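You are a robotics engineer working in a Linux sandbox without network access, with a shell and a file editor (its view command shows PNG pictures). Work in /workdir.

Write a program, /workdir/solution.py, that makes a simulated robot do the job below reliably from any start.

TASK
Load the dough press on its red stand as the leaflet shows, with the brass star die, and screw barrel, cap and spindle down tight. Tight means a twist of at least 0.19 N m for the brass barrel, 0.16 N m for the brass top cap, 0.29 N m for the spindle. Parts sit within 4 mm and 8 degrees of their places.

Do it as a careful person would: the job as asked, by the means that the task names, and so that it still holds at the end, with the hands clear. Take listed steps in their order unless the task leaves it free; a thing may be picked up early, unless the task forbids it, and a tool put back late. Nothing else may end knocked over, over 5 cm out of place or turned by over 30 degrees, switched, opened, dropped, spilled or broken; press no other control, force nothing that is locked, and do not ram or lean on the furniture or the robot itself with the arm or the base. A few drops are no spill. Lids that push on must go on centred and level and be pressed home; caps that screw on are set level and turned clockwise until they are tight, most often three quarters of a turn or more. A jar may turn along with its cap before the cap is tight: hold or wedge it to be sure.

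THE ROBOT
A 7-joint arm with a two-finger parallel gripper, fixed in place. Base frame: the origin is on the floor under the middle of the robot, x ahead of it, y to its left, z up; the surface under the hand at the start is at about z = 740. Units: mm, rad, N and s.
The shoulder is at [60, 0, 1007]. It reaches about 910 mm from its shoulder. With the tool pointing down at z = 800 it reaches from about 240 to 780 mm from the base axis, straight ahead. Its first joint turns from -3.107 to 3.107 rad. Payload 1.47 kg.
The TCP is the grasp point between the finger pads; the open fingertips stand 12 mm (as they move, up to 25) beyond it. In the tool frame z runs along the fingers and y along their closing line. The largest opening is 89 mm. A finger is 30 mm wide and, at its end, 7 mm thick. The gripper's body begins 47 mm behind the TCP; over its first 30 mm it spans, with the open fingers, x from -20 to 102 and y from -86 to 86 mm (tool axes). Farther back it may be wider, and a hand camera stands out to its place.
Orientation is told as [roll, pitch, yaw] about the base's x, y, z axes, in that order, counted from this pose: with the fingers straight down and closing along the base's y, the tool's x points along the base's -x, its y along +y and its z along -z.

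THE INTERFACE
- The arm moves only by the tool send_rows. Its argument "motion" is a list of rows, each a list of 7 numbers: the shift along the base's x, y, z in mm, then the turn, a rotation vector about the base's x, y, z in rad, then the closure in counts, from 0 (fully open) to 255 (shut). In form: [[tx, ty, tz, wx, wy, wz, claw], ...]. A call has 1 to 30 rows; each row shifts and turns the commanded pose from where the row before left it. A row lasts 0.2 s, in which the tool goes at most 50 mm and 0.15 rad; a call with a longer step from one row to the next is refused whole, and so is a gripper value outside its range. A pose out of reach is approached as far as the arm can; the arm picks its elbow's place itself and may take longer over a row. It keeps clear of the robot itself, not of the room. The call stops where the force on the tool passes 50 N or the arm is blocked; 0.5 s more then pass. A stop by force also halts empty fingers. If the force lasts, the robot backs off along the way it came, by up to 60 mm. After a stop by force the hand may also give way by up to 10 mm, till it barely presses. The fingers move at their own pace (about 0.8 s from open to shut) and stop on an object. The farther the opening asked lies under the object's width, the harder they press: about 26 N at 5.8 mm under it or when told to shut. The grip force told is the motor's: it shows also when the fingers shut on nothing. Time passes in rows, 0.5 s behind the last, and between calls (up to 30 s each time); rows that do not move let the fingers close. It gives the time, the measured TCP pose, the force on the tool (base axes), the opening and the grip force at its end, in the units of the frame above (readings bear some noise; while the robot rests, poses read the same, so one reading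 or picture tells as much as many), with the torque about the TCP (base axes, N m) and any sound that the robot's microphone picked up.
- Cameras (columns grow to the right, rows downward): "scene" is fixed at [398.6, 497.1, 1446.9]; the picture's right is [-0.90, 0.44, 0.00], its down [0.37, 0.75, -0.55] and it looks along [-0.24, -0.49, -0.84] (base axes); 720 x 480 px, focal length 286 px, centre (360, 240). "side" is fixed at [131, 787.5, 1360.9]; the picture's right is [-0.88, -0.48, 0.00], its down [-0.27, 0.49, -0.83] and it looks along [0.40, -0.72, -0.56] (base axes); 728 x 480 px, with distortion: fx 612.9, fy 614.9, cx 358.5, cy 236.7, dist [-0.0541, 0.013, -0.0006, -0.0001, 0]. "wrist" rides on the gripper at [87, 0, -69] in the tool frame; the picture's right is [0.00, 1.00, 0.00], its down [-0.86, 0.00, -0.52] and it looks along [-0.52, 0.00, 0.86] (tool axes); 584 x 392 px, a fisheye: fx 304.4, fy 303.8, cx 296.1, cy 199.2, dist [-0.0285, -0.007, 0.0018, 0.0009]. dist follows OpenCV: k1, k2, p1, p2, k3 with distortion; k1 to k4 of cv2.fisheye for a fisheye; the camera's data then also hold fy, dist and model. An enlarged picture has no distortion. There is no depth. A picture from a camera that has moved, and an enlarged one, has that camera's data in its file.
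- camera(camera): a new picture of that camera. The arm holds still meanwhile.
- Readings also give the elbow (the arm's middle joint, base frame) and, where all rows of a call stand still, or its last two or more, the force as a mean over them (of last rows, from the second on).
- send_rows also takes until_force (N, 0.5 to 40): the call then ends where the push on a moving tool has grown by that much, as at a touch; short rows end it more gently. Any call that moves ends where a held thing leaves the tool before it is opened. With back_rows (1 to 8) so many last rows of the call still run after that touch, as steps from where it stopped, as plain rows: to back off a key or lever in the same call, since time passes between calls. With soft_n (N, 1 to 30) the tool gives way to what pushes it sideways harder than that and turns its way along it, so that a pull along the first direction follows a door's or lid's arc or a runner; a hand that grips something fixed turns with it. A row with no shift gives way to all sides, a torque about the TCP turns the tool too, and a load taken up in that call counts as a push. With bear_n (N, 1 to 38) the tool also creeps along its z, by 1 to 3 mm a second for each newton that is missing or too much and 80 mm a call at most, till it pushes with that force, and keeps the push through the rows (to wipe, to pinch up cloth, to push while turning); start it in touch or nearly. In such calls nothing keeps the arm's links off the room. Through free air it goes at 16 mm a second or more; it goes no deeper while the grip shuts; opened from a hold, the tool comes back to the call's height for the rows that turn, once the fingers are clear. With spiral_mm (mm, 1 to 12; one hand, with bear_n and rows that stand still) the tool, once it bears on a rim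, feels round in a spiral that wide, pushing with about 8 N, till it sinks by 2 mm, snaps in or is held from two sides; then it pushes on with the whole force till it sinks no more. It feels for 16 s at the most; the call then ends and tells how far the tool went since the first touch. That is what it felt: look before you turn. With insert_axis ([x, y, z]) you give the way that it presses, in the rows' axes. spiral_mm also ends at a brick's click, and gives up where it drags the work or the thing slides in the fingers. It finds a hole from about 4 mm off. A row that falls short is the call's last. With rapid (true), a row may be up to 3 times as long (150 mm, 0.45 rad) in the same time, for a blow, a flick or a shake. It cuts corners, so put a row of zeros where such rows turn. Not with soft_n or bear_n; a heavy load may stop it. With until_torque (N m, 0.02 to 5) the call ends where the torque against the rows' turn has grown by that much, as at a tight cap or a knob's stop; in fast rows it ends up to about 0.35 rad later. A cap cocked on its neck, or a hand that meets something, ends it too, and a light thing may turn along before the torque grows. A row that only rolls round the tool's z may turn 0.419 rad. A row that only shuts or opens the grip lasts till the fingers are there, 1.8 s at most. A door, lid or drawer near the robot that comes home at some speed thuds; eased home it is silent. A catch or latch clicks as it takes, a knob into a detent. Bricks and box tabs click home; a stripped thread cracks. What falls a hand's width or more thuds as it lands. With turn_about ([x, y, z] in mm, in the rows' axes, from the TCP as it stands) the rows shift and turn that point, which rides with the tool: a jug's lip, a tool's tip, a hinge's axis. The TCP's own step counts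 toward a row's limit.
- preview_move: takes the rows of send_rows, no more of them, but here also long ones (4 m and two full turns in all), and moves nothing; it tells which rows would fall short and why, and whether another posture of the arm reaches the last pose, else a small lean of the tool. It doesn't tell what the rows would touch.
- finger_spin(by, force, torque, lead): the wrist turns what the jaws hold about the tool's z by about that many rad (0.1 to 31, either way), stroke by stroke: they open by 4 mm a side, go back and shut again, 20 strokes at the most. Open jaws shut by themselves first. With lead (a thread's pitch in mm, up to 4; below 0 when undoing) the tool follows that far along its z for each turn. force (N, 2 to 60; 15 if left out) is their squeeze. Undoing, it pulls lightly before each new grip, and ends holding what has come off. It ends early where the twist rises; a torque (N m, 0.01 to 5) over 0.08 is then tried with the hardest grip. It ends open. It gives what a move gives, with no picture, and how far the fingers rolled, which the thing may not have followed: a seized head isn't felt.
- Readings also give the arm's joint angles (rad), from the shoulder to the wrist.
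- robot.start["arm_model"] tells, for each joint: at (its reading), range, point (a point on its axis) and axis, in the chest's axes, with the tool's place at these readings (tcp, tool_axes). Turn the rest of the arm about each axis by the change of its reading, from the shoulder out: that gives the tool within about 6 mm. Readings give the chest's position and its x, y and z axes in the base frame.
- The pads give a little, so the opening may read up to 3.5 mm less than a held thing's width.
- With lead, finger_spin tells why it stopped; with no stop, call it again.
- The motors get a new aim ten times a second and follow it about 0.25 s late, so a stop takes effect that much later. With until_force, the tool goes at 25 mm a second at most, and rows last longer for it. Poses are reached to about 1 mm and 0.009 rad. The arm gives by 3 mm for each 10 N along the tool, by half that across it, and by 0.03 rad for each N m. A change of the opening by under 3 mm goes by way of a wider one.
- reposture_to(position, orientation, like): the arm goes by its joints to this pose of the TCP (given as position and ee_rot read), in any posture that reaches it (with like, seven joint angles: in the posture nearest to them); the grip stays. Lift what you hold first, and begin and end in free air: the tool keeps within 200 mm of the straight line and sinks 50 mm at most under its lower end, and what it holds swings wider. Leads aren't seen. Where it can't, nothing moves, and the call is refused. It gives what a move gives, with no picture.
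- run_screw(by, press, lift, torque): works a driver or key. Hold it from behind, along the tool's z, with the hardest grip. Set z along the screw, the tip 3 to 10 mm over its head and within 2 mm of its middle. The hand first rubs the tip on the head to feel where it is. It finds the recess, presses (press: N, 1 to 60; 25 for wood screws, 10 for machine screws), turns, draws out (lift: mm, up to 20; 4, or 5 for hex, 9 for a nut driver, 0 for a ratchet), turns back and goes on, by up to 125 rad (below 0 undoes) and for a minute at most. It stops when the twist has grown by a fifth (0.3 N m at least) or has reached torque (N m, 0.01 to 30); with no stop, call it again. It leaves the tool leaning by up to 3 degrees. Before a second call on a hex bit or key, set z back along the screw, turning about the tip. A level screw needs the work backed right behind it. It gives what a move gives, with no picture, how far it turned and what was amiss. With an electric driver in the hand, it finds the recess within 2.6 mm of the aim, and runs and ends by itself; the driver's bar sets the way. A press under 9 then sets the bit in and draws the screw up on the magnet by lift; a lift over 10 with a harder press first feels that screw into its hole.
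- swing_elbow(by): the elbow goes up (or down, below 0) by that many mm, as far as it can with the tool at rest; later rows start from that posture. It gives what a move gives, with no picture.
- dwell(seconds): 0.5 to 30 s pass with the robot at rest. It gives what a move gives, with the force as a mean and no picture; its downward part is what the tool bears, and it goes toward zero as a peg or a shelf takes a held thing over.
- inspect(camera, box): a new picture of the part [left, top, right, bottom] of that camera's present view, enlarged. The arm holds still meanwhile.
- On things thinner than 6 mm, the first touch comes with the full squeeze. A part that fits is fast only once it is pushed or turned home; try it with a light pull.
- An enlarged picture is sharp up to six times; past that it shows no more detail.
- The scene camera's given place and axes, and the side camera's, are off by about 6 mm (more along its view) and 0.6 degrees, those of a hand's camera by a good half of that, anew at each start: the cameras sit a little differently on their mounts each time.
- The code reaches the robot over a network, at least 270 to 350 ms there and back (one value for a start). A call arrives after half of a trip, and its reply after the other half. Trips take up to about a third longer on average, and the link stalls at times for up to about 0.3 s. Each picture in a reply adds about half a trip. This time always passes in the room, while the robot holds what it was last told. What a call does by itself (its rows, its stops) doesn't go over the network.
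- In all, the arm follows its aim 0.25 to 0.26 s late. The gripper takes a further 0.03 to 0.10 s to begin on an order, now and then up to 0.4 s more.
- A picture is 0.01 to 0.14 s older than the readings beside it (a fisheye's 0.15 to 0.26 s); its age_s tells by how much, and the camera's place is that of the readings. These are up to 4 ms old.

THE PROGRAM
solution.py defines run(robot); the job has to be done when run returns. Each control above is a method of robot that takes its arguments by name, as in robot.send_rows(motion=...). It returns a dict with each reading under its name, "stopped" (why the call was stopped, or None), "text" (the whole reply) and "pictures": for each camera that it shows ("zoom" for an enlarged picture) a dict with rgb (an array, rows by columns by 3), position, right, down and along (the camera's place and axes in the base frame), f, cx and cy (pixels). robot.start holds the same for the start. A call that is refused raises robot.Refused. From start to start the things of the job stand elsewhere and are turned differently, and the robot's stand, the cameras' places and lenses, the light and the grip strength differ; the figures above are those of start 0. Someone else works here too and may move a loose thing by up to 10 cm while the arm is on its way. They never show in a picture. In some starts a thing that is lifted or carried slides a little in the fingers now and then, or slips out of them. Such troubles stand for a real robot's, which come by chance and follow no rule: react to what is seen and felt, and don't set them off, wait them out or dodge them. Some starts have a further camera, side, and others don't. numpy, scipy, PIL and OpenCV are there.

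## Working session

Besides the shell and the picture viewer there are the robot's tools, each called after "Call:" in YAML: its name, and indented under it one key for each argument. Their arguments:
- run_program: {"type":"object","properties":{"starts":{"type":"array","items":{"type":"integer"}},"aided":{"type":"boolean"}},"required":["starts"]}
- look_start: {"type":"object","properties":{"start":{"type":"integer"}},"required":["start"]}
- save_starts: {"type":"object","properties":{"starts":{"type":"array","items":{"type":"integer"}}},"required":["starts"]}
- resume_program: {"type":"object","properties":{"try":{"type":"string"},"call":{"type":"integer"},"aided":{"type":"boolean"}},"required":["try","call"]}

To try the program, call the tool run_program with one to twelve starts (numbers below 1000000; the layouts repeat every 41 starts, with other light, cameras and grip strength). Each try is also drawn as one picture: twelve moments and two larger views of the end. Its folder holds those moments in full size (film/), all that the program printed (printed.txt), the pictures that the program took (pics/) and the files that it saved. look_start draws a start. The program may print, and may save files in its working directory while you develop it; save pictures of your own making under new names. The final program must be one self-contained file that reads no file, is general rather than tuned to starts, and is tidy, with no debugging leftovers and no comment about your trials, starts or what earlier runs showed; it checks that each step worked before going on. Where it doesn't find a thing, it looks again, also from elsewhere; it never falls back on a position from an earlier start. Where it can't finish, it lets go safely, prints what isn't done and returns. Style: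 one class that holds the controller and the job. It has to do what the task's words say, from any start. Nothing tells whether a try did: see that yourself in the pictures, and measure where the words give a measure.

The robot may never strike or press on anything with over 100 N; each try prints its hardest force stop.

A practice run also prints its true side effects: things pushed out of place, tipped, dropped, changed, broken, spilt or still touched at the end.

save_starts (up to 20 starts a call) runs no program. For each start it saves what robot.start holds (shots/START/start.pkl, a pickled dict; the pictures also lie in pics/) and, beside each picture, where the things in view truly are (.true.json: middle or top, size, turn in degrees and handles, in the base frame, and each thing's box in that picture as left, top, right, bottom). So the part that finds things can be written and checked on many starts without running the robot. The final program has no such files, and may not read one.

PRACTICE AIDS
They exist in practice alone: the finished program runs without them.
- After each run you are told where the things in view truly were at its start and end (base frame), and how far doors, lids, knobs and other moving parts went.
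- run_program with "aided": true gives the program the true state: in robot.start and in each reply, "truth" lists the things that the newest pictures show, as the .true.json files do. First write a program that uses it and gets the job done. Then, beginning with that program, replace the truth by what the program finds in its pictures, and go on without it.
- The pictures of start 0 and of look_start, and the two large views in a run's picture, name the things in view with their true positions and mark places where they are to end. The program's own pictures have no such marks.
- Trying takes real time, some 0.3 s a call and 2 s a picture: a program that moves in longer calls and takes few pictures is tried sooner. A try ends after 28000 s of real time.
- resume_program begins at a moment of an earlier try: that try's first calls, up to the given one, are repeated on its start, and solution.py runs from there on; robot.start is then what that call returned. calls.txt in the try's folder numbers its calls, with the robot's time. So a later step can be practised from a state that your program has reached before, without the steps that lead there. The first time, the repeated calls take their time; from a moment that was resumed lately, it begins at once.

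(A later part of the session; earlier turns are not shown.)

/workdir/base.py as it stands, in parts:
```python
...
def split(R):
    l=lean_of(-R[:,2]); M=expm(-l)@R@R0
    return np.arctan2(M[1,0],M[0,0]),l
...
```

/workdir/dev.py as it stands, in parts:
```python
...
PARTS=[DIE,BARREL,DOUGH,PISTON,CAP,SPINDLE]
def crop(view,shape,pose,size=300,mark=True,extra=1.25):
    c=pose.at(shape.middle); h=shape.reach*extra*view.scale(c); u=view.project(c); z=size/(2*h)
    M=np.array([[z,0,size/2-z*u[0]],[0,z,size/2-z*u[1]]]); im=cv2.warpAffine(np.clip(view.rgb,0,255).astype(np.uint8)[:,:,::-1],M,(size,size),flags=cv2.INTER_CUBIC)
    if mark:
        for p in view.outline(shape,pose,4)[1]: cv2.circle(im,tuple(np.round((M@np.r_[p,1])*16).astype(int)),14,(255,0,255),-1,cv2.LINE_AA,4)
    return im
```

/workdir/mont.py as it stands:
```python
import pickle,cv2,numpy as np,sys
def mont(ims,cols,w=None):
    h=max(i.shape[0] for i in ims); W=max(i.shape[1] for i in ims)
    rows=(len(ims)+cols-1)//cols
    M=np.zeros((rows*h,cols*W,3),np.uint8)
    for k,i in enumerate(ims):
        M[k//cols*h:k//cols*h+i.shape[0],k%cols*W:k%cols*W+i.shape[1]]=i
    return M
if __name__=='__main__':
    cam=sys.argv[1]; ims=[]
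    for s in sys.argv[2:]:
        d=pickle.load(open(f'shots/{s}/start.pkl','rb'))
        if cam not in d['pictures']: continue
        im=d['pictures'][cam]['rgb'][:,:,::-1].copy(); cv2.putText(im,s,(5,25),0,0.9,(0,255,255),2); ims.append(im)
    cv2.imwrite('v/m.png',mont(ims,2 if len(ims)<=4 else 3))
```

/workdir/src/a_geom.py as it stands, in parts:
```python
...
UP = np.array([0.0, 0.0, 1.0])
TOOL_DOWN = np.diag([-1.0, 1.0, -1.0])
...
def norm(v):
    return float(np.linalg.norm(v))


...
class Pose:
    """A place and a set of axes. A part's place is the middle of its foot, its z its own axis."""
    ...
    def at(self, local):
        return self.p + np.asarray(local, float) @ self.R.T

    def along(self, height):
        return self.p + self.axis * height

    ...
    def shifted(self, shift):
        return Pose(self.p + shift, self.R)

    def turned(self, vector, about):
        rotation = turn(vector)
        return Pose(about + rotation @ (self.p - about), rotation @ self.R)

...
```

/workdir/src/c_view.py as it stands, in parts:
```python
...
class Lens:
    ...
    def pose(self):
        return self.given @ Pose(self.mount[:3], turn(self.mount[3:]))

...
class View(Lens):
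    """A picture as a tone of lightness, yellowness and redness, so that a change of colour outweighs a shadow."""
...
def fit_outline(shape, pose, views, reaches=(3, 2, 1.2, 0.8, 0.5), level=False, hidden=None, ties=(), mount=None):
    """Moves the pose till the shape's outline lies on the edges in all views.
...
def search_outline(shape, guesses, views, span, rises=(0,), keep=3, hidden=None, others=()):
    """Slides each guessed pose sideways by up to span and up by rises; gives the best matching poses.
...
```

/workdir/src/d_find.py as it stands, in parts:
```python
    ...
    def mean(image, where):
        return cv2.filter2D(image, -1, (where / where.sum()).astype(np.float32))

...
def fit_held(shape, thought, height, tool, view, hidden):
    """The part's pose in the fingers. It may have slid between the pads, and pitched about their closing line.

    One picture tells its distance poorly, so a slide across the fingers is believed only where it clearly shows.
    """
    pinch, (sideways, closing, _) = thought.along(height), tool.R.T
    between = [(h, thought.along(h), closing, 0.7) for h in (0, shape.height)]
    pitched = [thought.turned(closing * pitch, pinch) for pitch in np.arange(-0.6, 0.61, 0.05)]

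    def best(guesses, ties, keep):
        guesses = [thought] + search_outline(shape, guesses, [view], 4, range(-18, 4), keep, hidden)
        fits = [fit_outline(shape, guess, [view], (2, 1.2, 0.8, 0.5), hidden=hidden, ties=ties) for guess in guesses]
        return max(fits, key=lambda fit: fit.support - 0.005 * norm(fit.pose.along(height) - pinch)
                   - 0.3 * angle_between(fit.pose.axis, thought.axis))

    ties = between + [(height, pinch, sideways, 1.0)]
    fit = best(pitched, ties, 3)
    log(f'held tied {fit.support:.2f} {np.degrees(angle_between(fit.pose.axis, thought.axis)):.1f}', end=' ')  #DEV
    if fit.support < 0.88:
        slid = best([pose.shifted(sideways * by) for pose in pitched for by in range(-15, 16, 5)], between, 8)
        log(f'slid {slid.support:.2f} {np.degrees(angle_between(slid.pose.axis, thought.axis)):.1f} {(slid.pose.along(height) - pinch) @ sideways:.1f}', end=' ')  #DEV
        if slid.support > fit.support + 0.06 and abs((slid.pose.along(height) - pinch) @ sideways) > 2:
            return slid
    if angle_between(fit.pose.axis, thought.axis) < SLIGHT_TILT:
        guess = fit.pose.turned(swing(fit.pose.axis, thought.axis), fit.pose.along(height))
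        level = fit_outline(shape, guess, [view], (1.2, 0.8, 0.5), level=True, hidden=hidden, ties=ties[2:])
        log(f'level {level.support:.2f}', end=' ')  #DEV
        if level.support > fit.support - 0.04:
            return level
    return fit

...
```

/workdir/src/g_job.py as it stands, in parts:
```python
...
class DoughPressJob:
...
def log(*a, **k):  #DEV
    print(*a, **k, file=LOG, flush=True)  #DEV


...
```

View /workdir/runs/031_start23/film.png

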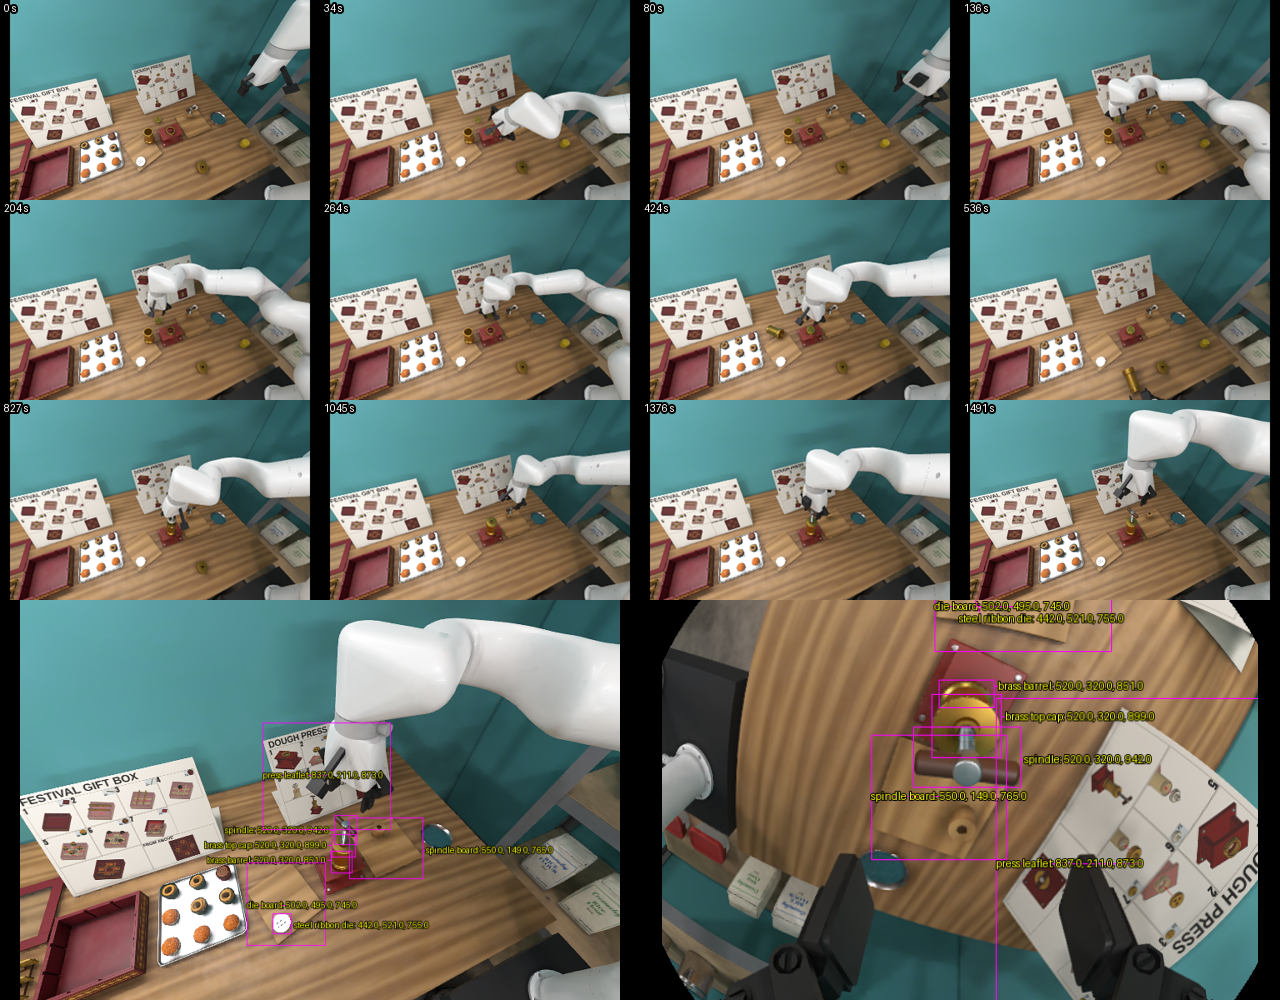

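```bash
cd /workdir; ls runs/031_start23/held*; cat t6.py | head -40; grep -n "^held" runs/031_start23/log.txt | tail -12 | cut -c1-150
```

```text
runs/031_start23/held_001.pkl
runs/031_start23/held_002.pkl
runs/031_start23/held_003.pkl
runs/031_start23/held_004.pkl
runs/031_start23/held_005.pkl
runs/031_start23/held_006.pkl
runs/031_start23/held_007.pkl
runs/031_start23/held_008.pkl
runs/031_start23/held_009.pkl
runs/031_start23/held_010.pkl
runs/031_start23/held_011.pkl
runs/031_start23/held_012.pkl
runs/031_start23/held_013.pkl
runs/031_start23/held_014.pkl
runs/031_start23/held_015.pkl
runs/031_start23/held_016.pkl
runs/031_start23/held_017.pkl
from dev import *
class R: 
    start=pickle.load(open('/workdir/shots/7/start.pkl','rb'))
import dev; dev.log=lambda *a,**k:None
step=STEPS[5]; shape=SPINDLE
for p in ([519.8,20,802],[520,320,802],[570,320,802],[424,523,802]):
    job=DoughPressJob(R); job.stand=Pose(np.array(p,float),np.eye(3))
    job.rough=np.zeros((801,801)); job.bare=np.ones((801,801),bool)
    for st in STEPS[:5]: job.loaded[st.shape]=upright(job.stand.along(st.home))
    job.map_terrain(shape)
    for h in holds_of(step):
        if h.cost<3.2 and abs(h.held.at([0,0,83])[0])<1 and h.held.at([0,0,83])[2]>13:
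            pitch=np.degrees(np.arctan2(h.held.axis[0],-h.held.axis[2]))
            rooms=[]
            for yaw in np.radians(np.arange(0,360,30)):
                place=Pose(job.stand.along(step.seat),turn(UP*yaw)); t=place@h.held.inverse()
                rooms.append(free_turn(t,place.p,4.5) if reachable(t) else -1)
            print(p,f'{pitch:.0f}',np.round(rooms,1),job.seat_for(step,h) is not None)
63:held tied 0.85 0.4 slid 0.85 0.5 -0.0 level 0.89 -> [ 0.11 -0.18  0.59] 0.1 [-0.5 -0.4 0.1 t0/1]
71:held tied 0.91 3.4 -> [-0.62  0.48 -0.83] 3.4 [-1.0 0.4 0.7 t4/2]
79:held tied 0.94 0.1 level 0.94 -> [ 0.1   0.36 -0.62] 0.0 [-0.2 -0.5 1.2 t0/0]
92:held tied 0.92 0.5 level 0.92 -> [0.58 0.25 0.34] 0.0 [0.2 0.7 -0.0 t0/0]
95:held tied 0.52 2.3 slid 0.55 1.5 2.0 level 0.36 -> [0.06 0.16 0.22] 2.3 [-1.7 1.5 6.5 t2/1]
96:held tied 0.60 0.4 slid 0.90 1.8 -0.3 level 0.58 -> [ 0.37 -0.14 -0.76] 0.0 [-2.3 1.7 7.4 t0/3]
99:held tied 0.58 2.4 slid 0.63 3.1 -1.9 level 0.39 -> [-0.11  0.1  -0.89] 2.4 [-1.8 2.0 8.0 t2/0]
100:held tied 0.58 0.2 slid 0.63 1.1 -2.1 level 0.57 -> [0.08 0.08 0.6 ] 0.0 [-2.7 1.7 7.0 t0/2]
103:held tied 0.69 1.2 slid 0.91 0.1 -3.0 -> [-3.03 -0.67  6.93] 0.1 [-1.1 0.3 0.2 t0/0]
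104:held tied 0.54 3.1 slid 0.92 0.5 0.3 -> [-0.07 -0.1   0.06] 3.1 [1.5 0.0 7.3 t3/1]
105:held tied 0.57 0.3 slid 0.93 3.0 0.6 level 0.59 -> [-0.34 -0.17  0.27] 0.0 [1.4 0.8 7.1 t0/3]
113:held tied 0.92 0.7 level 0.89 -> [0.57 0.49 0.29] 0.0 [0.4 0.3 -0.0 t0/0]
```

```bash
cd /workdir; cat > t10.py <<'P'
from dev import *
import dev
class R: 
    start=pickle.load(open('/workdir/shots/7/start.pkl','rb'))
def load(f):
    d=pickle.load(open(f,'rb')); shape={s.name:s for s in PARTS}[d['shape']]
    job=DoughPressJob(R); tool=Pose(*d['tool'])
    job.state=dict(position=tool.p,ee_rot=Rotation.from_matrix(tool.R@TOOL_DOWN).as_euler('xyz'),opening=d['opening'])
    return d,shape,tool,View(d['pic'],d['mount']),job.hidden()
if __name__=='__main__':
    ims=[]
    for f in sys.argv[1:]:
        d,shape,tool,view,hidden=load(f); thought=Pose(*d['thought'])
        globals()['log']=print; dev.log=print
        t=time.time(); fit=fit_held(shape,thought,d['height'],tool,view,hidden)
        tr=d['truth']; print('=>',f[-22:],shape.name[-7:],f'{fit.support:.2f}',(fit.pose.at(shape.middle)-tr['centre']).round(1) if tr else None,f"t{np.degrees(fit.pose.tilt):.0f}/{tr and tr['tilt']} {time.time()-t:.1f}s")
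        ims.append(crop(view,shape,fit.pose,450,extra=1.0))
    cv2.imwrite('v/m1.png',mont(ims[:12],4))
P
python t10.py runs/031_start23/held_01[0-6].pkl
```

```text
held tied 0.52 2.3 slid 0.55 1.5 2.0 level 0.36 => 1_start23/held_010.pkl spindle 0.52 [-1.7  1.5  6.5] t2/1 2.7s
held tied 0.60 0.4 slid 0.90 1.8 -0.3 level 0.58 => 1_start23/held_011.pkl spindle 0.58 [-2.3  1.7  7.4] t0/3 2.5s
held tied 0.58 2.4 slid 0.63 3.1 -1.9 level 0.39 => 1_start23/held_012.pkl spindle 0.58 [-1.8  2.   8. ] t2/0 2.9s
held tied 0.58 0.2 slid 0.63 1.1 -2.1 level 0.57 => 1_start23/held_013.pkl spindle 0.57 [-2.7  1.7  7. ] t0/2 2.9s
held tied 0.69 1.2 slid 0.91 0.1 -3.0 => 1_start23/held_014.pkl spindle 0.91 [-1.1  0.3  0.2] t0/0 3.0s
held tied 0.54 3.1 slid 0.92 0.5 0.3 => 1_start23/held_015.pkl spindle 0.54 [1.5 0.  7.3] t3/1 2.7s
held tied 0.57 0.3 slid 0.93 3.0 0.6 level 0.59 => 1_start23/held_016.pkl spindle 0.59 [1.4 0.8 7.1] t0/3 2.7s
```

View /workdir/v/m1.png

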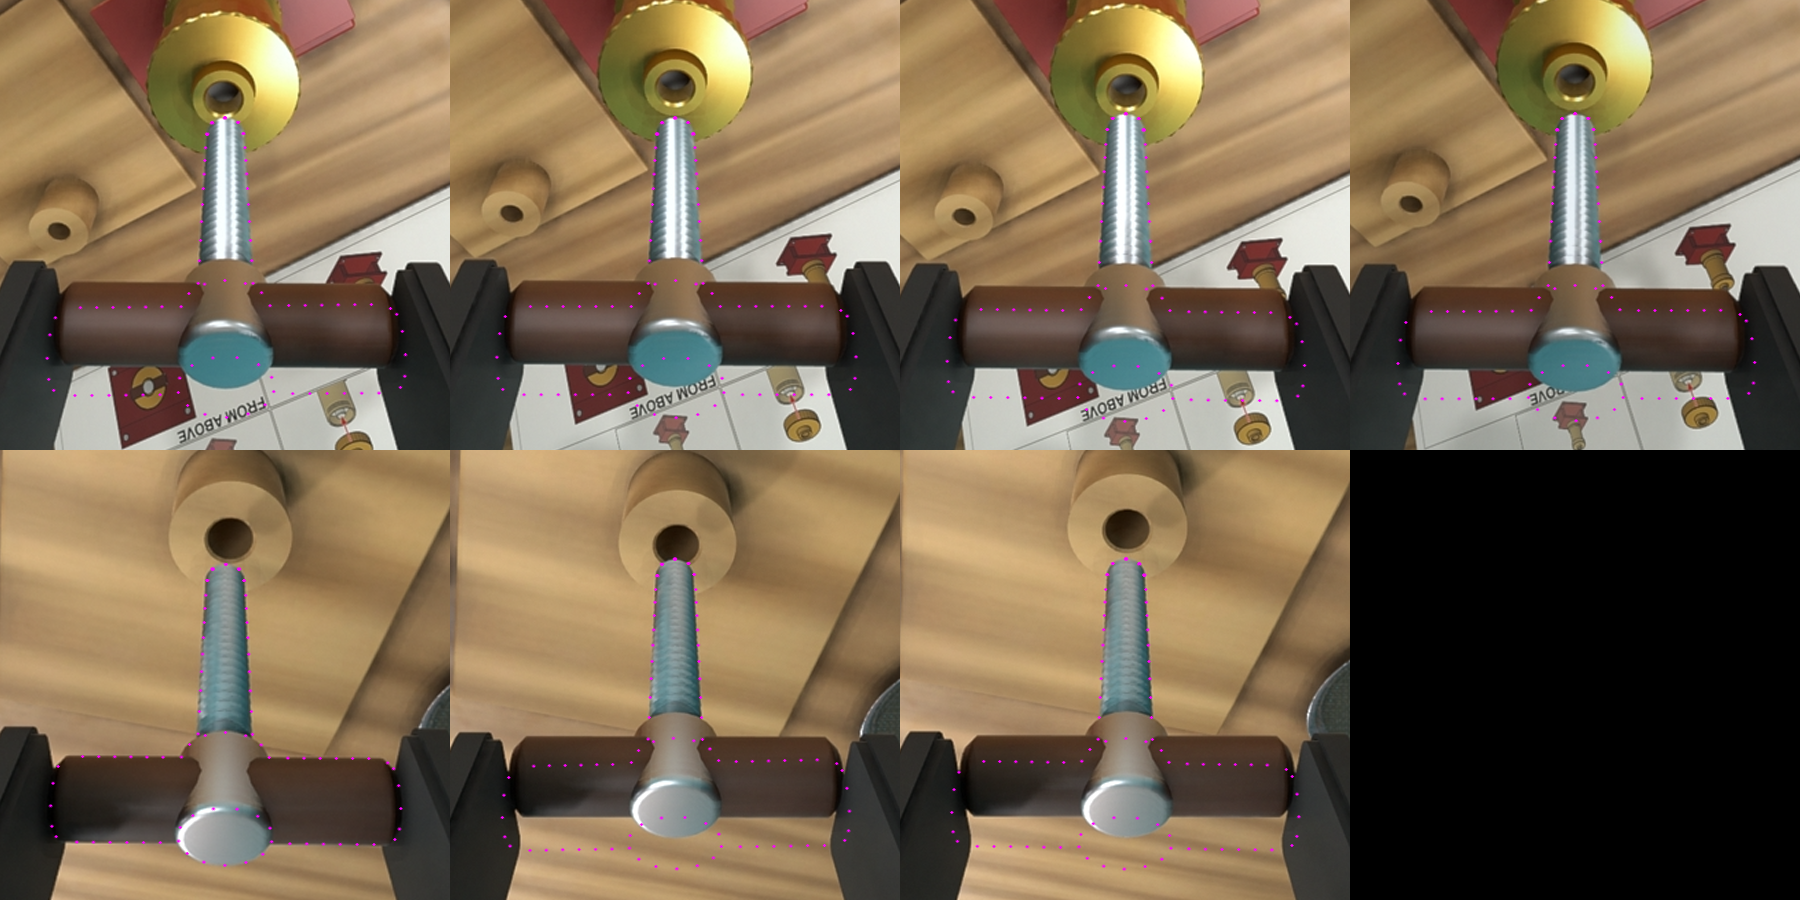

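```bash
cd /workdir; cat > t11.py <<'P'
from t10 import *
import dev, t10
dev.log=lambda *a,**k:None
out={}
for f in sorted(glob.glob('runs/0*/held_*.pkl'))[int(sys.argv[2])::2]:
    d,shape,tool,view,hidden=load(f); thought=Pose(*d['thought']); tr=d['truth']
    if not tr: continue
    t=time.time(); fit=fit_held(shape,thought,d['height'],tool,view,hidden)
    out[f]=(shape.name,fit.support,fit.pose.at(shape.middle)-tr['centre'],np.degrees(fit.pose.tilt)-tr['tilt'],time.time()-t,thought.at(shape.middle)-tr['centre'])
pickle.dump(out,open(f'v/held_{sys.argv[1]}_{sys.argv[2]}.pkl','wb'))
P
cat > t12.py <<'P'
import pickle,sys,numpy as np
np.set_printoptions(suppress=True,precision=1)
A,B=({**pickle.load(open(f'v/held_{n}_0.pkl','rb')),**pickle.load(open(f'v/held_{n}_1.pkl','rb'))} for n in sys.argv[1:3])
for D in (A,B): print(len(D),'mean err',np.mean([np.linalg.norm(v[2]) for v in D.values()]).round(2),'time',np.mean([v[4] for v in D.values()]).round(1),max(v[4] for v in D.values()))
for f in sorted(A):
    a,b=A[f],B[f]
    if max(np.linalg.norm(a[2]),np.linalg.norm(b[2]))>2.6 or min(a[1],b[1])<.55: print(f[5:],a[0][-6:],f'{a[1]:.2f}',a[2],f'{a[3]:.0f} | {b[1]:.2f}',b[2],f'{b[3]:.0f} | was',a[5])
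P
ls runs/0*/held_*.pkl | wc -l; export OMP_NUM_THREADS=1; (python t11.py old 0 & python t11.py old 1; wait)
python - <<'P'
def sub(path, a, b):
    t=open(path).read(); assert t.count(a)==1,(path,a,t.count(a)); open(path,'w').write(t.replace(a,b))
d='src/d_find.py'
sub(d,'''    pitched = [thought.turned(closing * pitch, pinch) for pitch in np.arange(-0.6, 0.61, 0.05)]

    def best(guesses, ties, keep):
        guesses = [thought] + search_outline(shape, guesses, [view], 4, range(-18, 4), keep, hidden)
        fits = [fit_outline(shape, guess, [view], (2, 1.2, 0.8, 0.5), hidden=hidden, ties=ties) for guess in guesses]
''','''
    def best(pitches, slides, ties, keep):
        guesses = [thought.turned(closing * pitch, pinch).shifted(sideways * slide - UP * sunk)
                   for pitch, slide, sunk in product(pitches, slides, (0, 5, 10, 15))]
        guesses = [thought] + search_outline(shape, guesses, [view], 4, range(-3, 4), keep, hidden)
        fits = [fit_outline(shape, guess, [view], (2, 1.2, 0.8, 0.5), hidden=hidden, ties=ties) for guess in guesses]
''')
sub(d,'fit = best(pitched, ties, 3)','fit = best(np.linspace(-0.6, 0.6, 25), [0], ties, 6)')
sub(d,'slid = best([pose.shifted(sideways * by) for pose in pitched for by in range(-15, 16, 5)], between, 8)','slid = best(np.linspace(-0.6, 0.6, 17), range(-15, 16, 5), between, 10)')
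sub(d,'''        if slid.support > fit.support + 0.06 and abs((slid.pose.along(height) - pinch) @ sideways) > 2:
''','''        if slid.support > fit.support + (0.06 if abs((slid.pose.along(height) - pinch) @ sideways) > 2 else 0.15):
''')
P
(python t11.py new 0 & python t11.py new 1; wait); python t12.py old new
```

```text
208
208 mean err 1.64 time 1.3 3.6774861812591553
208 mean err 1.39 time 2.4 7.096687078475952
027_start13/held_001.pkl barrel 0.65 [-0.2 -0.9 -4.1] 0 | 0.91 [ 0.5 -0.3  0.2] 0 | was [ 2.7  2.3 -1.7]
027_start26/held_001.pkl barrel 0.57 [-0.5 -0.4 -0.6] 1 | 0.87 [-2.  -1.2 -3.2] 1 | was [-0.6 -0.7  2.1]
027_start7/held_004.pkl op cap 0.60 [-1.3 -0.1  8.6] -178 | 0.60 [-1.3 -0.1  8.6] -178 | was [-0.9  0.1  8.5]
027_start7/held_005.pkl op cap 0.54 [-0.5 -0.1  9. ] -179 | 0.54 [-0.5 -0.1  9. ] -179 | was [-1.1  0.1  8.7]
027_start7/held_006.pkl op cap 0.59 [-0.2 -0.8  9.5] -179 | 0.59 [-0.2 -0.8  9.5] -179 | was [-0.5 -0.3  9.4]
027_start7/held_007.pkl op cap 0.59 [-0.4 -0.7  8.9] -179 | 0.59 [-0.4 -0.7  8.9] -179 | was [ 0.2 -0.5  9.1]
029_start14/held_007.pkl piston 1.00 [-1.1  0.6  2.7] -1 | 1.00 [-1.1  0.6  2.7] -1 | was [-0.8  0.5  1.9]
029_start14/held_009.pkl pindle 0.86 [-0.2 -2.4 -1.4] 3 | 0.88 [ 0.1 -0.2 -1.5] -0 | was [-0.1  0.6  0.9]
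029_start14/held_010.pkl pindle 0.67 [ 0.4 -2.1  1.5] 0 | 0.81 [ 0.5 -1.6  1. ] -0 | was [ 0.2 -3.4  1. ]
029_start8/held_001.pkl barrel 0.52 [ 0.1 -0.3  0.8] 0 | 0.52 [ 0.1 -0.3  0.8] 0 | was [ 0.1 -1.  -0.3]
030_start15/held_003.pkl ar die 0.86 [ 6.5 -1.4 -0.3] 1 | 0.86 [ 7.2 -1.6 -0.5] 0 | was [-0.1  0.4  0.1]
030_start15/held_004.pkl ar die 0.86 [ 6.7 -1.5 -0.6] -1 | 0.86 [ 6.7 -1.5 -0.6] -1 | was [ 6.4 -1.3 -0.3]
030_start15/held_008.pkl piston 0.96 [-1.7  0.6  4.6] -0 | 0.96 [-1.7  0.5  4.6] -0 | was [-0.9  0.5  0.4]
030_start15/held_009.pkl piston 1.00 [-1.5  0.1  4.6] -1 | 1.00 [-1.5  0.1  4.5] -1 | was [-1.2 -0.1  4.5]
030_start15/held_011.pkl pindle 0.55 [1.1 0.5 2.1] 2 | 0.55 [1.1 0.5 2.1] 2 | was [0.8 0.5 1.2]
030_start16/held_008.pkl pindle 0.73 [  0.7  -2.2 -11.1] -17 | 0.73 [  0.7  -2.2 -11.2] -17 | was [ 0.2 -0.2 -1.1]
030_start16/held_009.pkl pindle 0.67 [ -0.1   1.1 -10.9] -17 | 0.67 [ -0.1   1.1 -10.9] -17 | was [ -0.4   1.4 -11. ]
030_start8/held_002.pkl barrel 0.54 [-0.1  0.2 -0.5] 1 | 0.55 [-0.1  0.2 -0.5] 1 | was [-0.1  0.5  0.8]
030_start8/held_007.pkl pindle 0.79 [-4.2  2.7  0.2] 9 | 0.89 [ 0.5 -0.1  0. ] 0 | was [ 0.5 -0.3  4.4]
031_start22/held_002.pkl barrel 0.59 [-2.7 -2.1 -3.2] 3 | 0.86 [ 0.8 -0.3  1.2] 0 | was [0.7 0.  8.9]
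031_start22/held_004.pkl barrel 0.87 [-0.4 -0.4  0.8] -0 | 0.67 [-1.3 -0.8 -2.3] -0 | was [-2.1 -1.2 -1.3]
031_start23/held_002.pkl barrel 0.49 [ 0.5  0.1 -0.3] -7 | 0.63 [-0.   0.2  1.1] 1 | was [ 2.3 -0.1 13.2]
031_start23/held_010.pkl pindle 0.52 [-1.7  1.5  6.5] 1 | 0.87 [-0.4  0.8 -0. ] -1 | was [-0.5  0.5  6.7]
031_start23/held_011.pkl pindle 0.58 [-2.3  1.7  7.4] -3 | 0.91 [-0.6  0.7  0.2] -1 | was [-1.9  1.6  6.6]
031_start23/held_012.pkl pindle 0.58 [-1.8  2.   8. ] 2 | 0.89 [-0.3  1.2  1.3] 0 | was [-0.7  1.2  7.1]
031_start23/held_013.pkl pindle 0.57 [-2.7  1.7  7. ] -2 | 0.91 [-1.   0.7  0.5] -0 | was [-2.7  1.6  7.7]
031_start23/held_015.pkl pindle 0.54 [1.5 0.  7.3] 2 | 0.93 [-0.6 -0.4 -0.2] -0 | was [-0.3 -0.7  7.3]
031_start23/held_016.pkl pindle 0.59 [1.4 0.8 7.1] -3 | 0.93 [-0.9  0.  -0.2] -0 | was [1.8 0.7 7.4]
```

```bash
cd /workdir; python t10.py runs/027_start26/held_001.pkl runs/031_start22/held_00[34].pkl runs/030_start15/held_00[38].pkl runs/030_start16/held_008.pkl runs/029_start8/held_001.pkl runs/030_start15/held_011.pkl; grep -B3 -A8 "6\.[57] -1\.[45]" runs/030_start15/log.txt | cut -c1-160 | head -30
```

```text
held tied 0.67 1.4 slid 0.87 0.9 -2.4 => 7_start26/held_001.pkl  barrel 0.87 [-2.  -1.2 -3.2] t1/0 6.8s
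held tied 0.62 3.5 slid 0.92 3.1 2.8 => 1_start22/held_003.pkl  barrel 0.92 [ 0.4 -0.3  0.9] t3/3 4.7s
held tied 0.67 1.7 slid 0.66 0.2 0.3 level 0.53 => 1_start22/held_004.pkl  barrel 0.67 [-1.3 -0.8 -2.3] t2/2 6.2s
held tied 0.75 0.5 slid 0.86 1.4 -4.9 => 0_start15/held_003.pkl tar die 0.86 [ 7.2 -1.6 -0.5] t1/1 3.4s
held tied 0.82 1.7 slid 0.96 0.8 3.2 => 0_start15/held_008.pkl  piston 0.96 [-1.7  0.5  4.6] t1/1 3.2s
held tied 0.73 16.8 slid 0.72 15.7 -0.3 => 0_start16/held_008.pkl spindle 0.73 [  0.7  -2.2 -11.2] t71/88 4.7s
held tied 0.53 0.6 slid 0.54 0.5 -0.4 level 0.52 => 29_start8/held_001.pkl  barrel 0.52 [ 0.1 -0.3  0.8] t93/93 4.9s
held tied 0.56 1.6 slid 0.59 1.2 -3.6 level 0.55 => 0_start15/held_011.pkl spindle 0.55 [1.1 0.5 2.1] t88/86 4.3s
grasp hold 0.51 lean 0.77 open 61 via None crowd 0.0 risk 0.00 [375.92   0.79  -2.42]
pregrasp [0.3 -0.1 -0.3 t89/90] 0.78 [0.3 0.0 -0.3 t89/90] 0.83
gripped 46.3 [ 0.19 -0.04  0.37] [0.4, -0.2, 0.2] [ 0.87  0.39 -0.15  2.29  1.34  0.84 -2.49]
held tied 0.75 0.5 slid 0.86 2.0 -4.6 -> [-4.59  0.02  5.04] 2.0 [6.5 -1.4 -0.3 t2/1]
elbow [33.1, 202.3, 1225.3] [ 1.97  0.68 -1.31  2.38 -0.21  0.16 -1.81] -> [114.2, 107.4, 1277.4] [ 1.43  0.27 -0.78  2.28 -1.19  0.47 -1.13] None [384.37   0.6
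held tied 0.86 0.8 slid 0.79 1.3 2.6 level 0.81 -> [-0.06 -0.06  0.38] 0.8 [6.7 -1.5 -0.6 t1/2]
set on short 3.0 [ 0.99 -1.62 10.95] True [-0.9, -0.6, 1.2] 46.3
spiral short 2.4 [ 0.81  0.86 10.38] None
on press brass star die [-5.38  2.31  2.34] tilt 9.8 sup 0.98 col 0.99 [-0.3 0.4 1.0 t10/11]
on press brass star die [-4.71  2.35  3.66] tilt 4.7 sup 0.89 col 1.00 [0.4 0.4 2.3 t5/11]
examine brass star die [5.9 -1.1 1.0 t0/11] [-0.3 0.5 0.4 t10/11] sup 0.99 col 0.99
grasp hold 0.00 lean 0.03 open 61 via None crowd 0.0 risk 0.00 [457.38   0.8    0.68]
pregrasp [0.2 0.1 1.6 t10/11] 0.97 [-0.3 0.5 0.7 t10/11] 0.96
gripped 46.8 [-0.06  0.12 -0.47] [0.4, 0.1, -0.6] [ 1.26  0.47 -0.8   1.97  0.47  0.87  0.38]
```

View /workdir/v/m1.png

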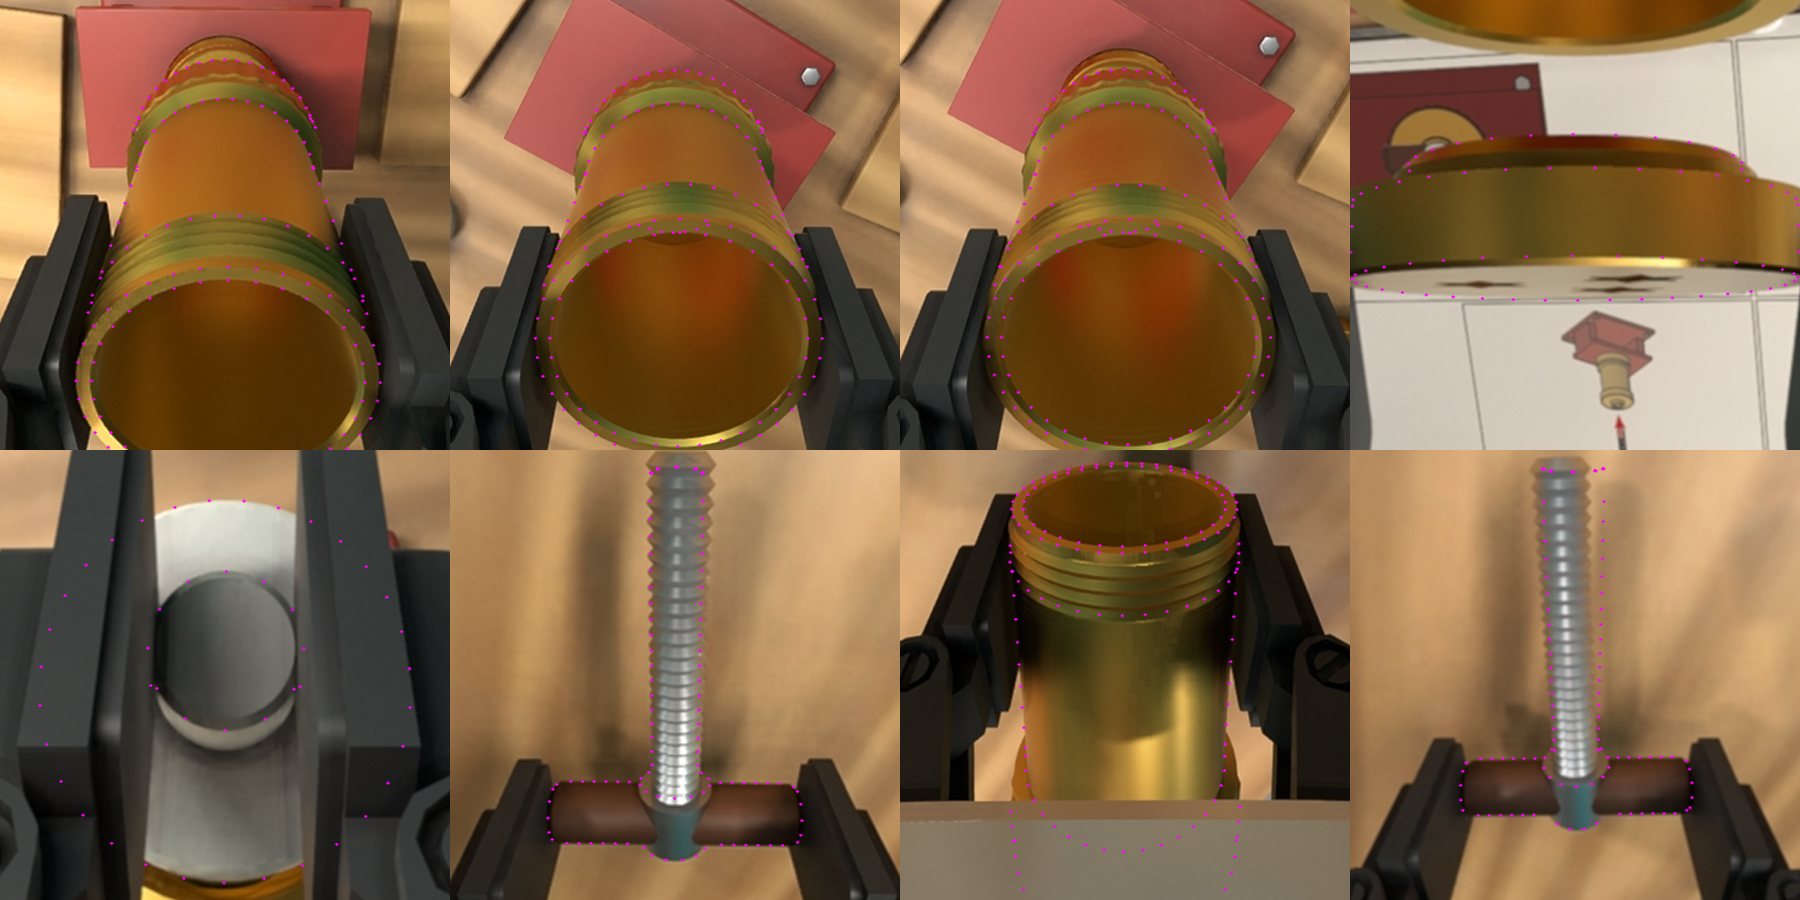

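```bash
cd /workdir; python - <<'P'
def sub(path, a, b):
    t=open(path).read(); assert t.count(a)==1,(path,a,t.count(a)); open(path,'w').write(t.replace(a,b))
d='src/d_find.py'
sub(d,'    if fit.support < 0.88:\n','    if fit.support < (0.7 if norm(fit.pose.along(height) - pinch) < 2 else 0.88):\n')
P
export OMP_NUM_THREADS=1; (python t11.py n2 0 & python t11.py n2 1; wait); python t12.py new n2 | grep -v start7/; grep -B8 -A3 "out of reach" runs/031_start27/log.txt | cut -c1-200
```

```text
208 mean err 1.39 time 2.4 7.096687078475952
208 mean err 1.35 time 1.5 7.769033670425415
027_start26/held_001.pkl barrel 0.87 [-2.  -1.2 -3.2] 1 | 0.87 [-2.  -1.2 -3.2] 1 | was [-0.6 -0.7  2.1]
029_start14/held_007.pkl piston 1.00 [-1.1  0.6  2.7] -1 | 1.00 [-1.1  0.6  2.7] -1 | was [-0.8  0.5  1.9]
029_start14/held_009.pkl pindle 0.88 [ 0.1 -0.2 -1.5] -0 | 0.78 [-0.2 -3.   1.4] 2 | was [-0.1  0.6  0.9]
029_start8/held_001.pkl barrel 0.52 [ 0.1 -0.3  0.8] 0 | 0.52 [ 0.1 -0.3  0.8] 0 | was [ 0.1 -1.  -0.3]
030_start15/held_003.pkl ar die 0.86 [ 7.2 -1.6 -0.5] 0 | 0.76 [-0.4  0.7  0.3] -1 | was [-0.1  0.4  0.1]
030_start15/held_004.pkl ar die 0.86 [ 6.7 -1.5 -0.6] -1 | 0.86 [ 6.7 -1.5 -0.6] -1 | was [ 6.4 -1.3 -0.3]
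030_start15/held_008.pkl piston 0.96 [-1.7  0.5  4.6] -0 | 0.95 [-1.1  0.4  0.9] -1 | was [-0.9  0.5  0.4]
030_start15/held_009.pkl piston 1.00 [-1.5  0.1  4.5] -1 | 1.00 [-1.5  0.1  4.5] -1 | was [-1.2 -0.1  4.5]
030_start15/held_011.pkl pindle 0.55 [1.1 0.5 2.1] 2 | 0.55 [1.1 0.5 2.1] 2 | was [0.8 0.5 1.2]
030_start16/held_008.pkl pindle 0.73 [  0.7  -2.2 -11.2] -17 | 0.73 [  0.7  -2.2 -11.2] -17 | was [ 0.2 -0.2 -1.1]
030_start16/held_009.pkl pindle 0.67 [ -0.1   1.1 -10.9] -17 | 0.67 [ -0.1   1.1 -10.9] -17 | was [ -0.4   1.4 -11. ]
031_start22/held_004.pkl barrel 0.67 [-1.3 -0.8 -2.3] -0 | 0.67 [-1.3 -0.8 -2.3] -0 | was [-2.1 -1.2 -1.3]
neck [569.45  70.   801.99] 0.9715059399604797 [ 1.8   0.4  -5.05  0.01  0.    0.  ]
elbow [150.4, 70.3, 1282.8] [ 1.1   0.45 -2.05  1.86  0.4   1.5   1.08] -> [110.2, 43.7, 1298.0] [ 1.4   0.28 -2.23  1.87  0.23  1.44  1.23] None [481.04   1.42   1.42]
elbow [63.7, 144.0, 1265.8] [ 1.83  0.6  -2.25  2.    0.46  1.55  0.96] -> [34.2, 79.4, 1291.8] [ 2.26  0.4  -2.51  2.01  0.24  1.46  1.17] None [449.13   1.43   1.39]
elbow [329.7, 23.6, 1130.3] [ 3.06 -1.05 -2.08  1.17 -0.89  1.38  1.79] -> [329.7, 23.6, 1130.3] [ 3.06 -1.05 -2.08  1.17 -0.89  1.38  1.79] None [595.34   1.15   1.4 ]
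examine brass star die [-0.8 -0.2 -0.8 t29/29] [-0.6 -0.2 -0.3 t29/29] sup 0.98 col 0.98
grasp hold 0.19 lean 0.33 open 61 via None crowd 0.0 risk 0.23 [633.96   1.4   -0.61]
elbow [343.1, 13.0, 1096.2] [ 3.01 -1.21 -1.8   1.14 -1.15  1.52 -0.94] -> [335.2, 25.2, 1124.9] [ 3.06 -1.09 -2.01  1.15 -0.95  1.42 -0.99] None [597.33   1.17  -1.4 ]
MISHAP the arm didn't get there (out of reach) 140.8
elbow [347.1, 30.7, 1070.2] [ 3.06 -1.34 -1.62  1.05 -1.39  1.7  -0.78] -> [347.1, 30.7, 1070.2] [ 3.06 -1.34 -1.62  1.05 -1.39  1.7  -0.78] None [606.1    1.23  -1.22]
elbow [352.8, 9.8, 1067.9] [ 3.   -1.35 -1.58  1.12 -1.37  1.66 -0.9 ] -> [330.4, 24.5, 1127.0] [ 3.06 -1.07 -2.04  1.16 -0.92  1.4  -1.  ] None [596.4    1.16  -1.4 ]
examine brass star die [-0.6 -0.2 -0.3 t29/29] [-0.6 -0.3 -0.5 t29/29] sup 0.97 col 0.98
```

```bash
cd /workdir; python - <<'P'
import glob,re,numpy as np
for f in sorted(glob.glob('runs/0[23]*/log.txt')):
    if f[5:8]<'027': continue
    L=open(f).read(); out=[]
    for l in L.splitlines():
        if l.startswith('gripped'):
            try: j=np.array(re.findall(r'\[([^]]*)\]',l)[-1].split(),float)
            except: continue
            if len(j)==7: out.append(f'{j[2]:.1f}')
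        elif l.startswith('elbow'):
            b=re.findall(r'\[([^]]*)\]',l); a,c=np.array(b[1].split(),float),np.array(b[3].split(),float); out.append(f'({a[2]:.1f}>{c[2]:.1f})')
        elif 'out of reach' in l: out.append('OOR')
    print(f[5:-8],' '.join(out)[:260])
P
```

```text
027_start10 -0.8 -1.1 -1.0 -0.8 -0.4 -0.4 -0.2
027_start13 -0.1 -0.2 0.3 0.0 0.7 0.2
027_start19 0.1 0.1 -0.3 0.2 -0.1 -0.2
027_start20 -1.3 -1.0 -0.9 -1.7 -1.5 -0.9
027_start24 -0.2 -0.3 -0.0
027_start26 -0.1 0.1 0.2 0.2 0.3 0.3 0.3 0.3 0.3 0.3 0.3 0.3 0.3
027_start7 -0.5 -0.7 -0.4 -0.7 -1.6 -1.6 -2.1
027_start9 0.1 0.0 -0.2 0.3 -0.6 -0.1
028_start7 
029_start11 (-2.3>-2.6) (-1.2>-0.9) -0.5 (-1.0>-0.5)
029_start12 
029_start14 (-0.8>-0.5) 0.4 0.1 0.4 0.9 (0.9>0.4) -0.2 -0.1 -0.3 -0.2 0.1 0.6 0.4 0.4 0.2 -0.1 -0.7 (-1.1>-0.2) 0.2
029_start15 (-0.5>-0.4) -0.3 -0.5 -0.2 0.0 -0.7 (-0.7>-0.4) 0.1
029_start16 (-0.8>-0.4) -0.0
029_start5 (-0.5>-0.3) -0.2 -0.3 -0.1 -0.6 0.3 -0.2 (-1.0>-0.5) 0.2 -0.2
029_start6 (-0.5>-0.4) (-0.7>-0.3) 0.4 0.3 0.4 0.9 -0.0 -0.6 -0.1 -0.0 0.5 0.2 0.1 -0.1 1.0 (1.0>0.1) OOR -0.4
029_start8 (-0.7>-0.2) 0.2 0.1 0.0 -0.0 0.2 0.5 0.3 0.5 0.5 0.4 -0.1 -0.0 (-0.3>-0.1)
030_start11 (-2.3>-2.6) (-1.2>-0.8) -0.5 -0.5 -0.2 -0.1 -0.2 -0.2 0.1 0.6 0.7 0.8 (0.9>0.3) -0.1
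030_start12 -0.1 0.0 -0.0 -0.2 0.4 (-1.6>-1.6) (-1.4>-0.6) -0.1 -0.0 0.3 -0.0 (0.8>0.2) -0.2 0.0 -0.0 -0.3 (-0.7>-0.5) (-0.4>-0.1) (1.0>0.2) 0.1 0.5 -0.0 -0.2 0.4 0.1
030_start15 (-0.5>-0.4) -0.2 -0.3 -0.1 -0.1 (-1.3>-0.8) -0.8 -0.6 (-1.2>-0.9) -0.3 (-1.0>-0.4) -0.5 0.2 0.2 0.4 -0.3 -0.1 -0.1 0.3 (-0.9>-0.5) -0.1
030_start16 (-0.7>-0.5) 0.0 0.0 (-0.9>-0.4) -0.3 -0.1 0.0 0.2 0.6 (1.0>0.5) 0.2 0.3 0.1 0.3 0.0 0.1 0.6 0.3
030_start5 (-0.5>-0.2) 0.1 0.1 0.2 0.3 1.0 (1.0>0.3) (-1.0>-0.4) 0.3 0.7 -0.1
030_start8 (-0.7>-0.2) 0.2 0.1 -0.1 (1.0>0.2) -0.1 0.5 0.3 0.5 0.7 0.1 0.2 0.0 0.1
031_start17 (-0.6>-0.4) 0.5 0.4 0.6 0.4 0.3 0.3 0.7 0.1
031_start18 0.5 0.5 0.0 -0.1 0.0 -0.2
031_start21 (-0.5>-0.3) (-0.7>-0.2) 0.7 (0.8>0.5) 0.3 0.5 0.0 -0.1 0.0
031_start22 (-0.5>-0.4) 0.5 0.3 -0.2 0.2 0.3 0.0
031_start23 (-0.5>-0.2) 0.7 (0.9>0.6) 0.7 (0.7>0.2) 0.1 0.3 (1.2>0.1) -0.2 (0.6>0.3) 0.1 0.6 0.3 0.0 0.1
031_start25 (-0.7>-0.3) 0.6 0.5 0.1 0.5 0.2 0.0
031_start27 (-2.0>-2.2) (-2.2>-2.5) (-2.1>-2.1) (-1.8>-2.0) OOR (-1.6>-1.6) (-1.6>-2.0) (-2.0>-2.0) -1.9 (-1.9>-1.9) (-1.7>-1.7) (-1.9>-2.3) -2.1 (-2.1>-2.4) (-1.6>-2.6) (-1.6>-2.4) -2.5 (-1.1>-0.5) -0.3 -0.7 (-0.8>-0.3) -0.2
031_start28 (-0.6>-0.4) 0.1 -0.1 0.1 0.5 0.0 0.0
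```

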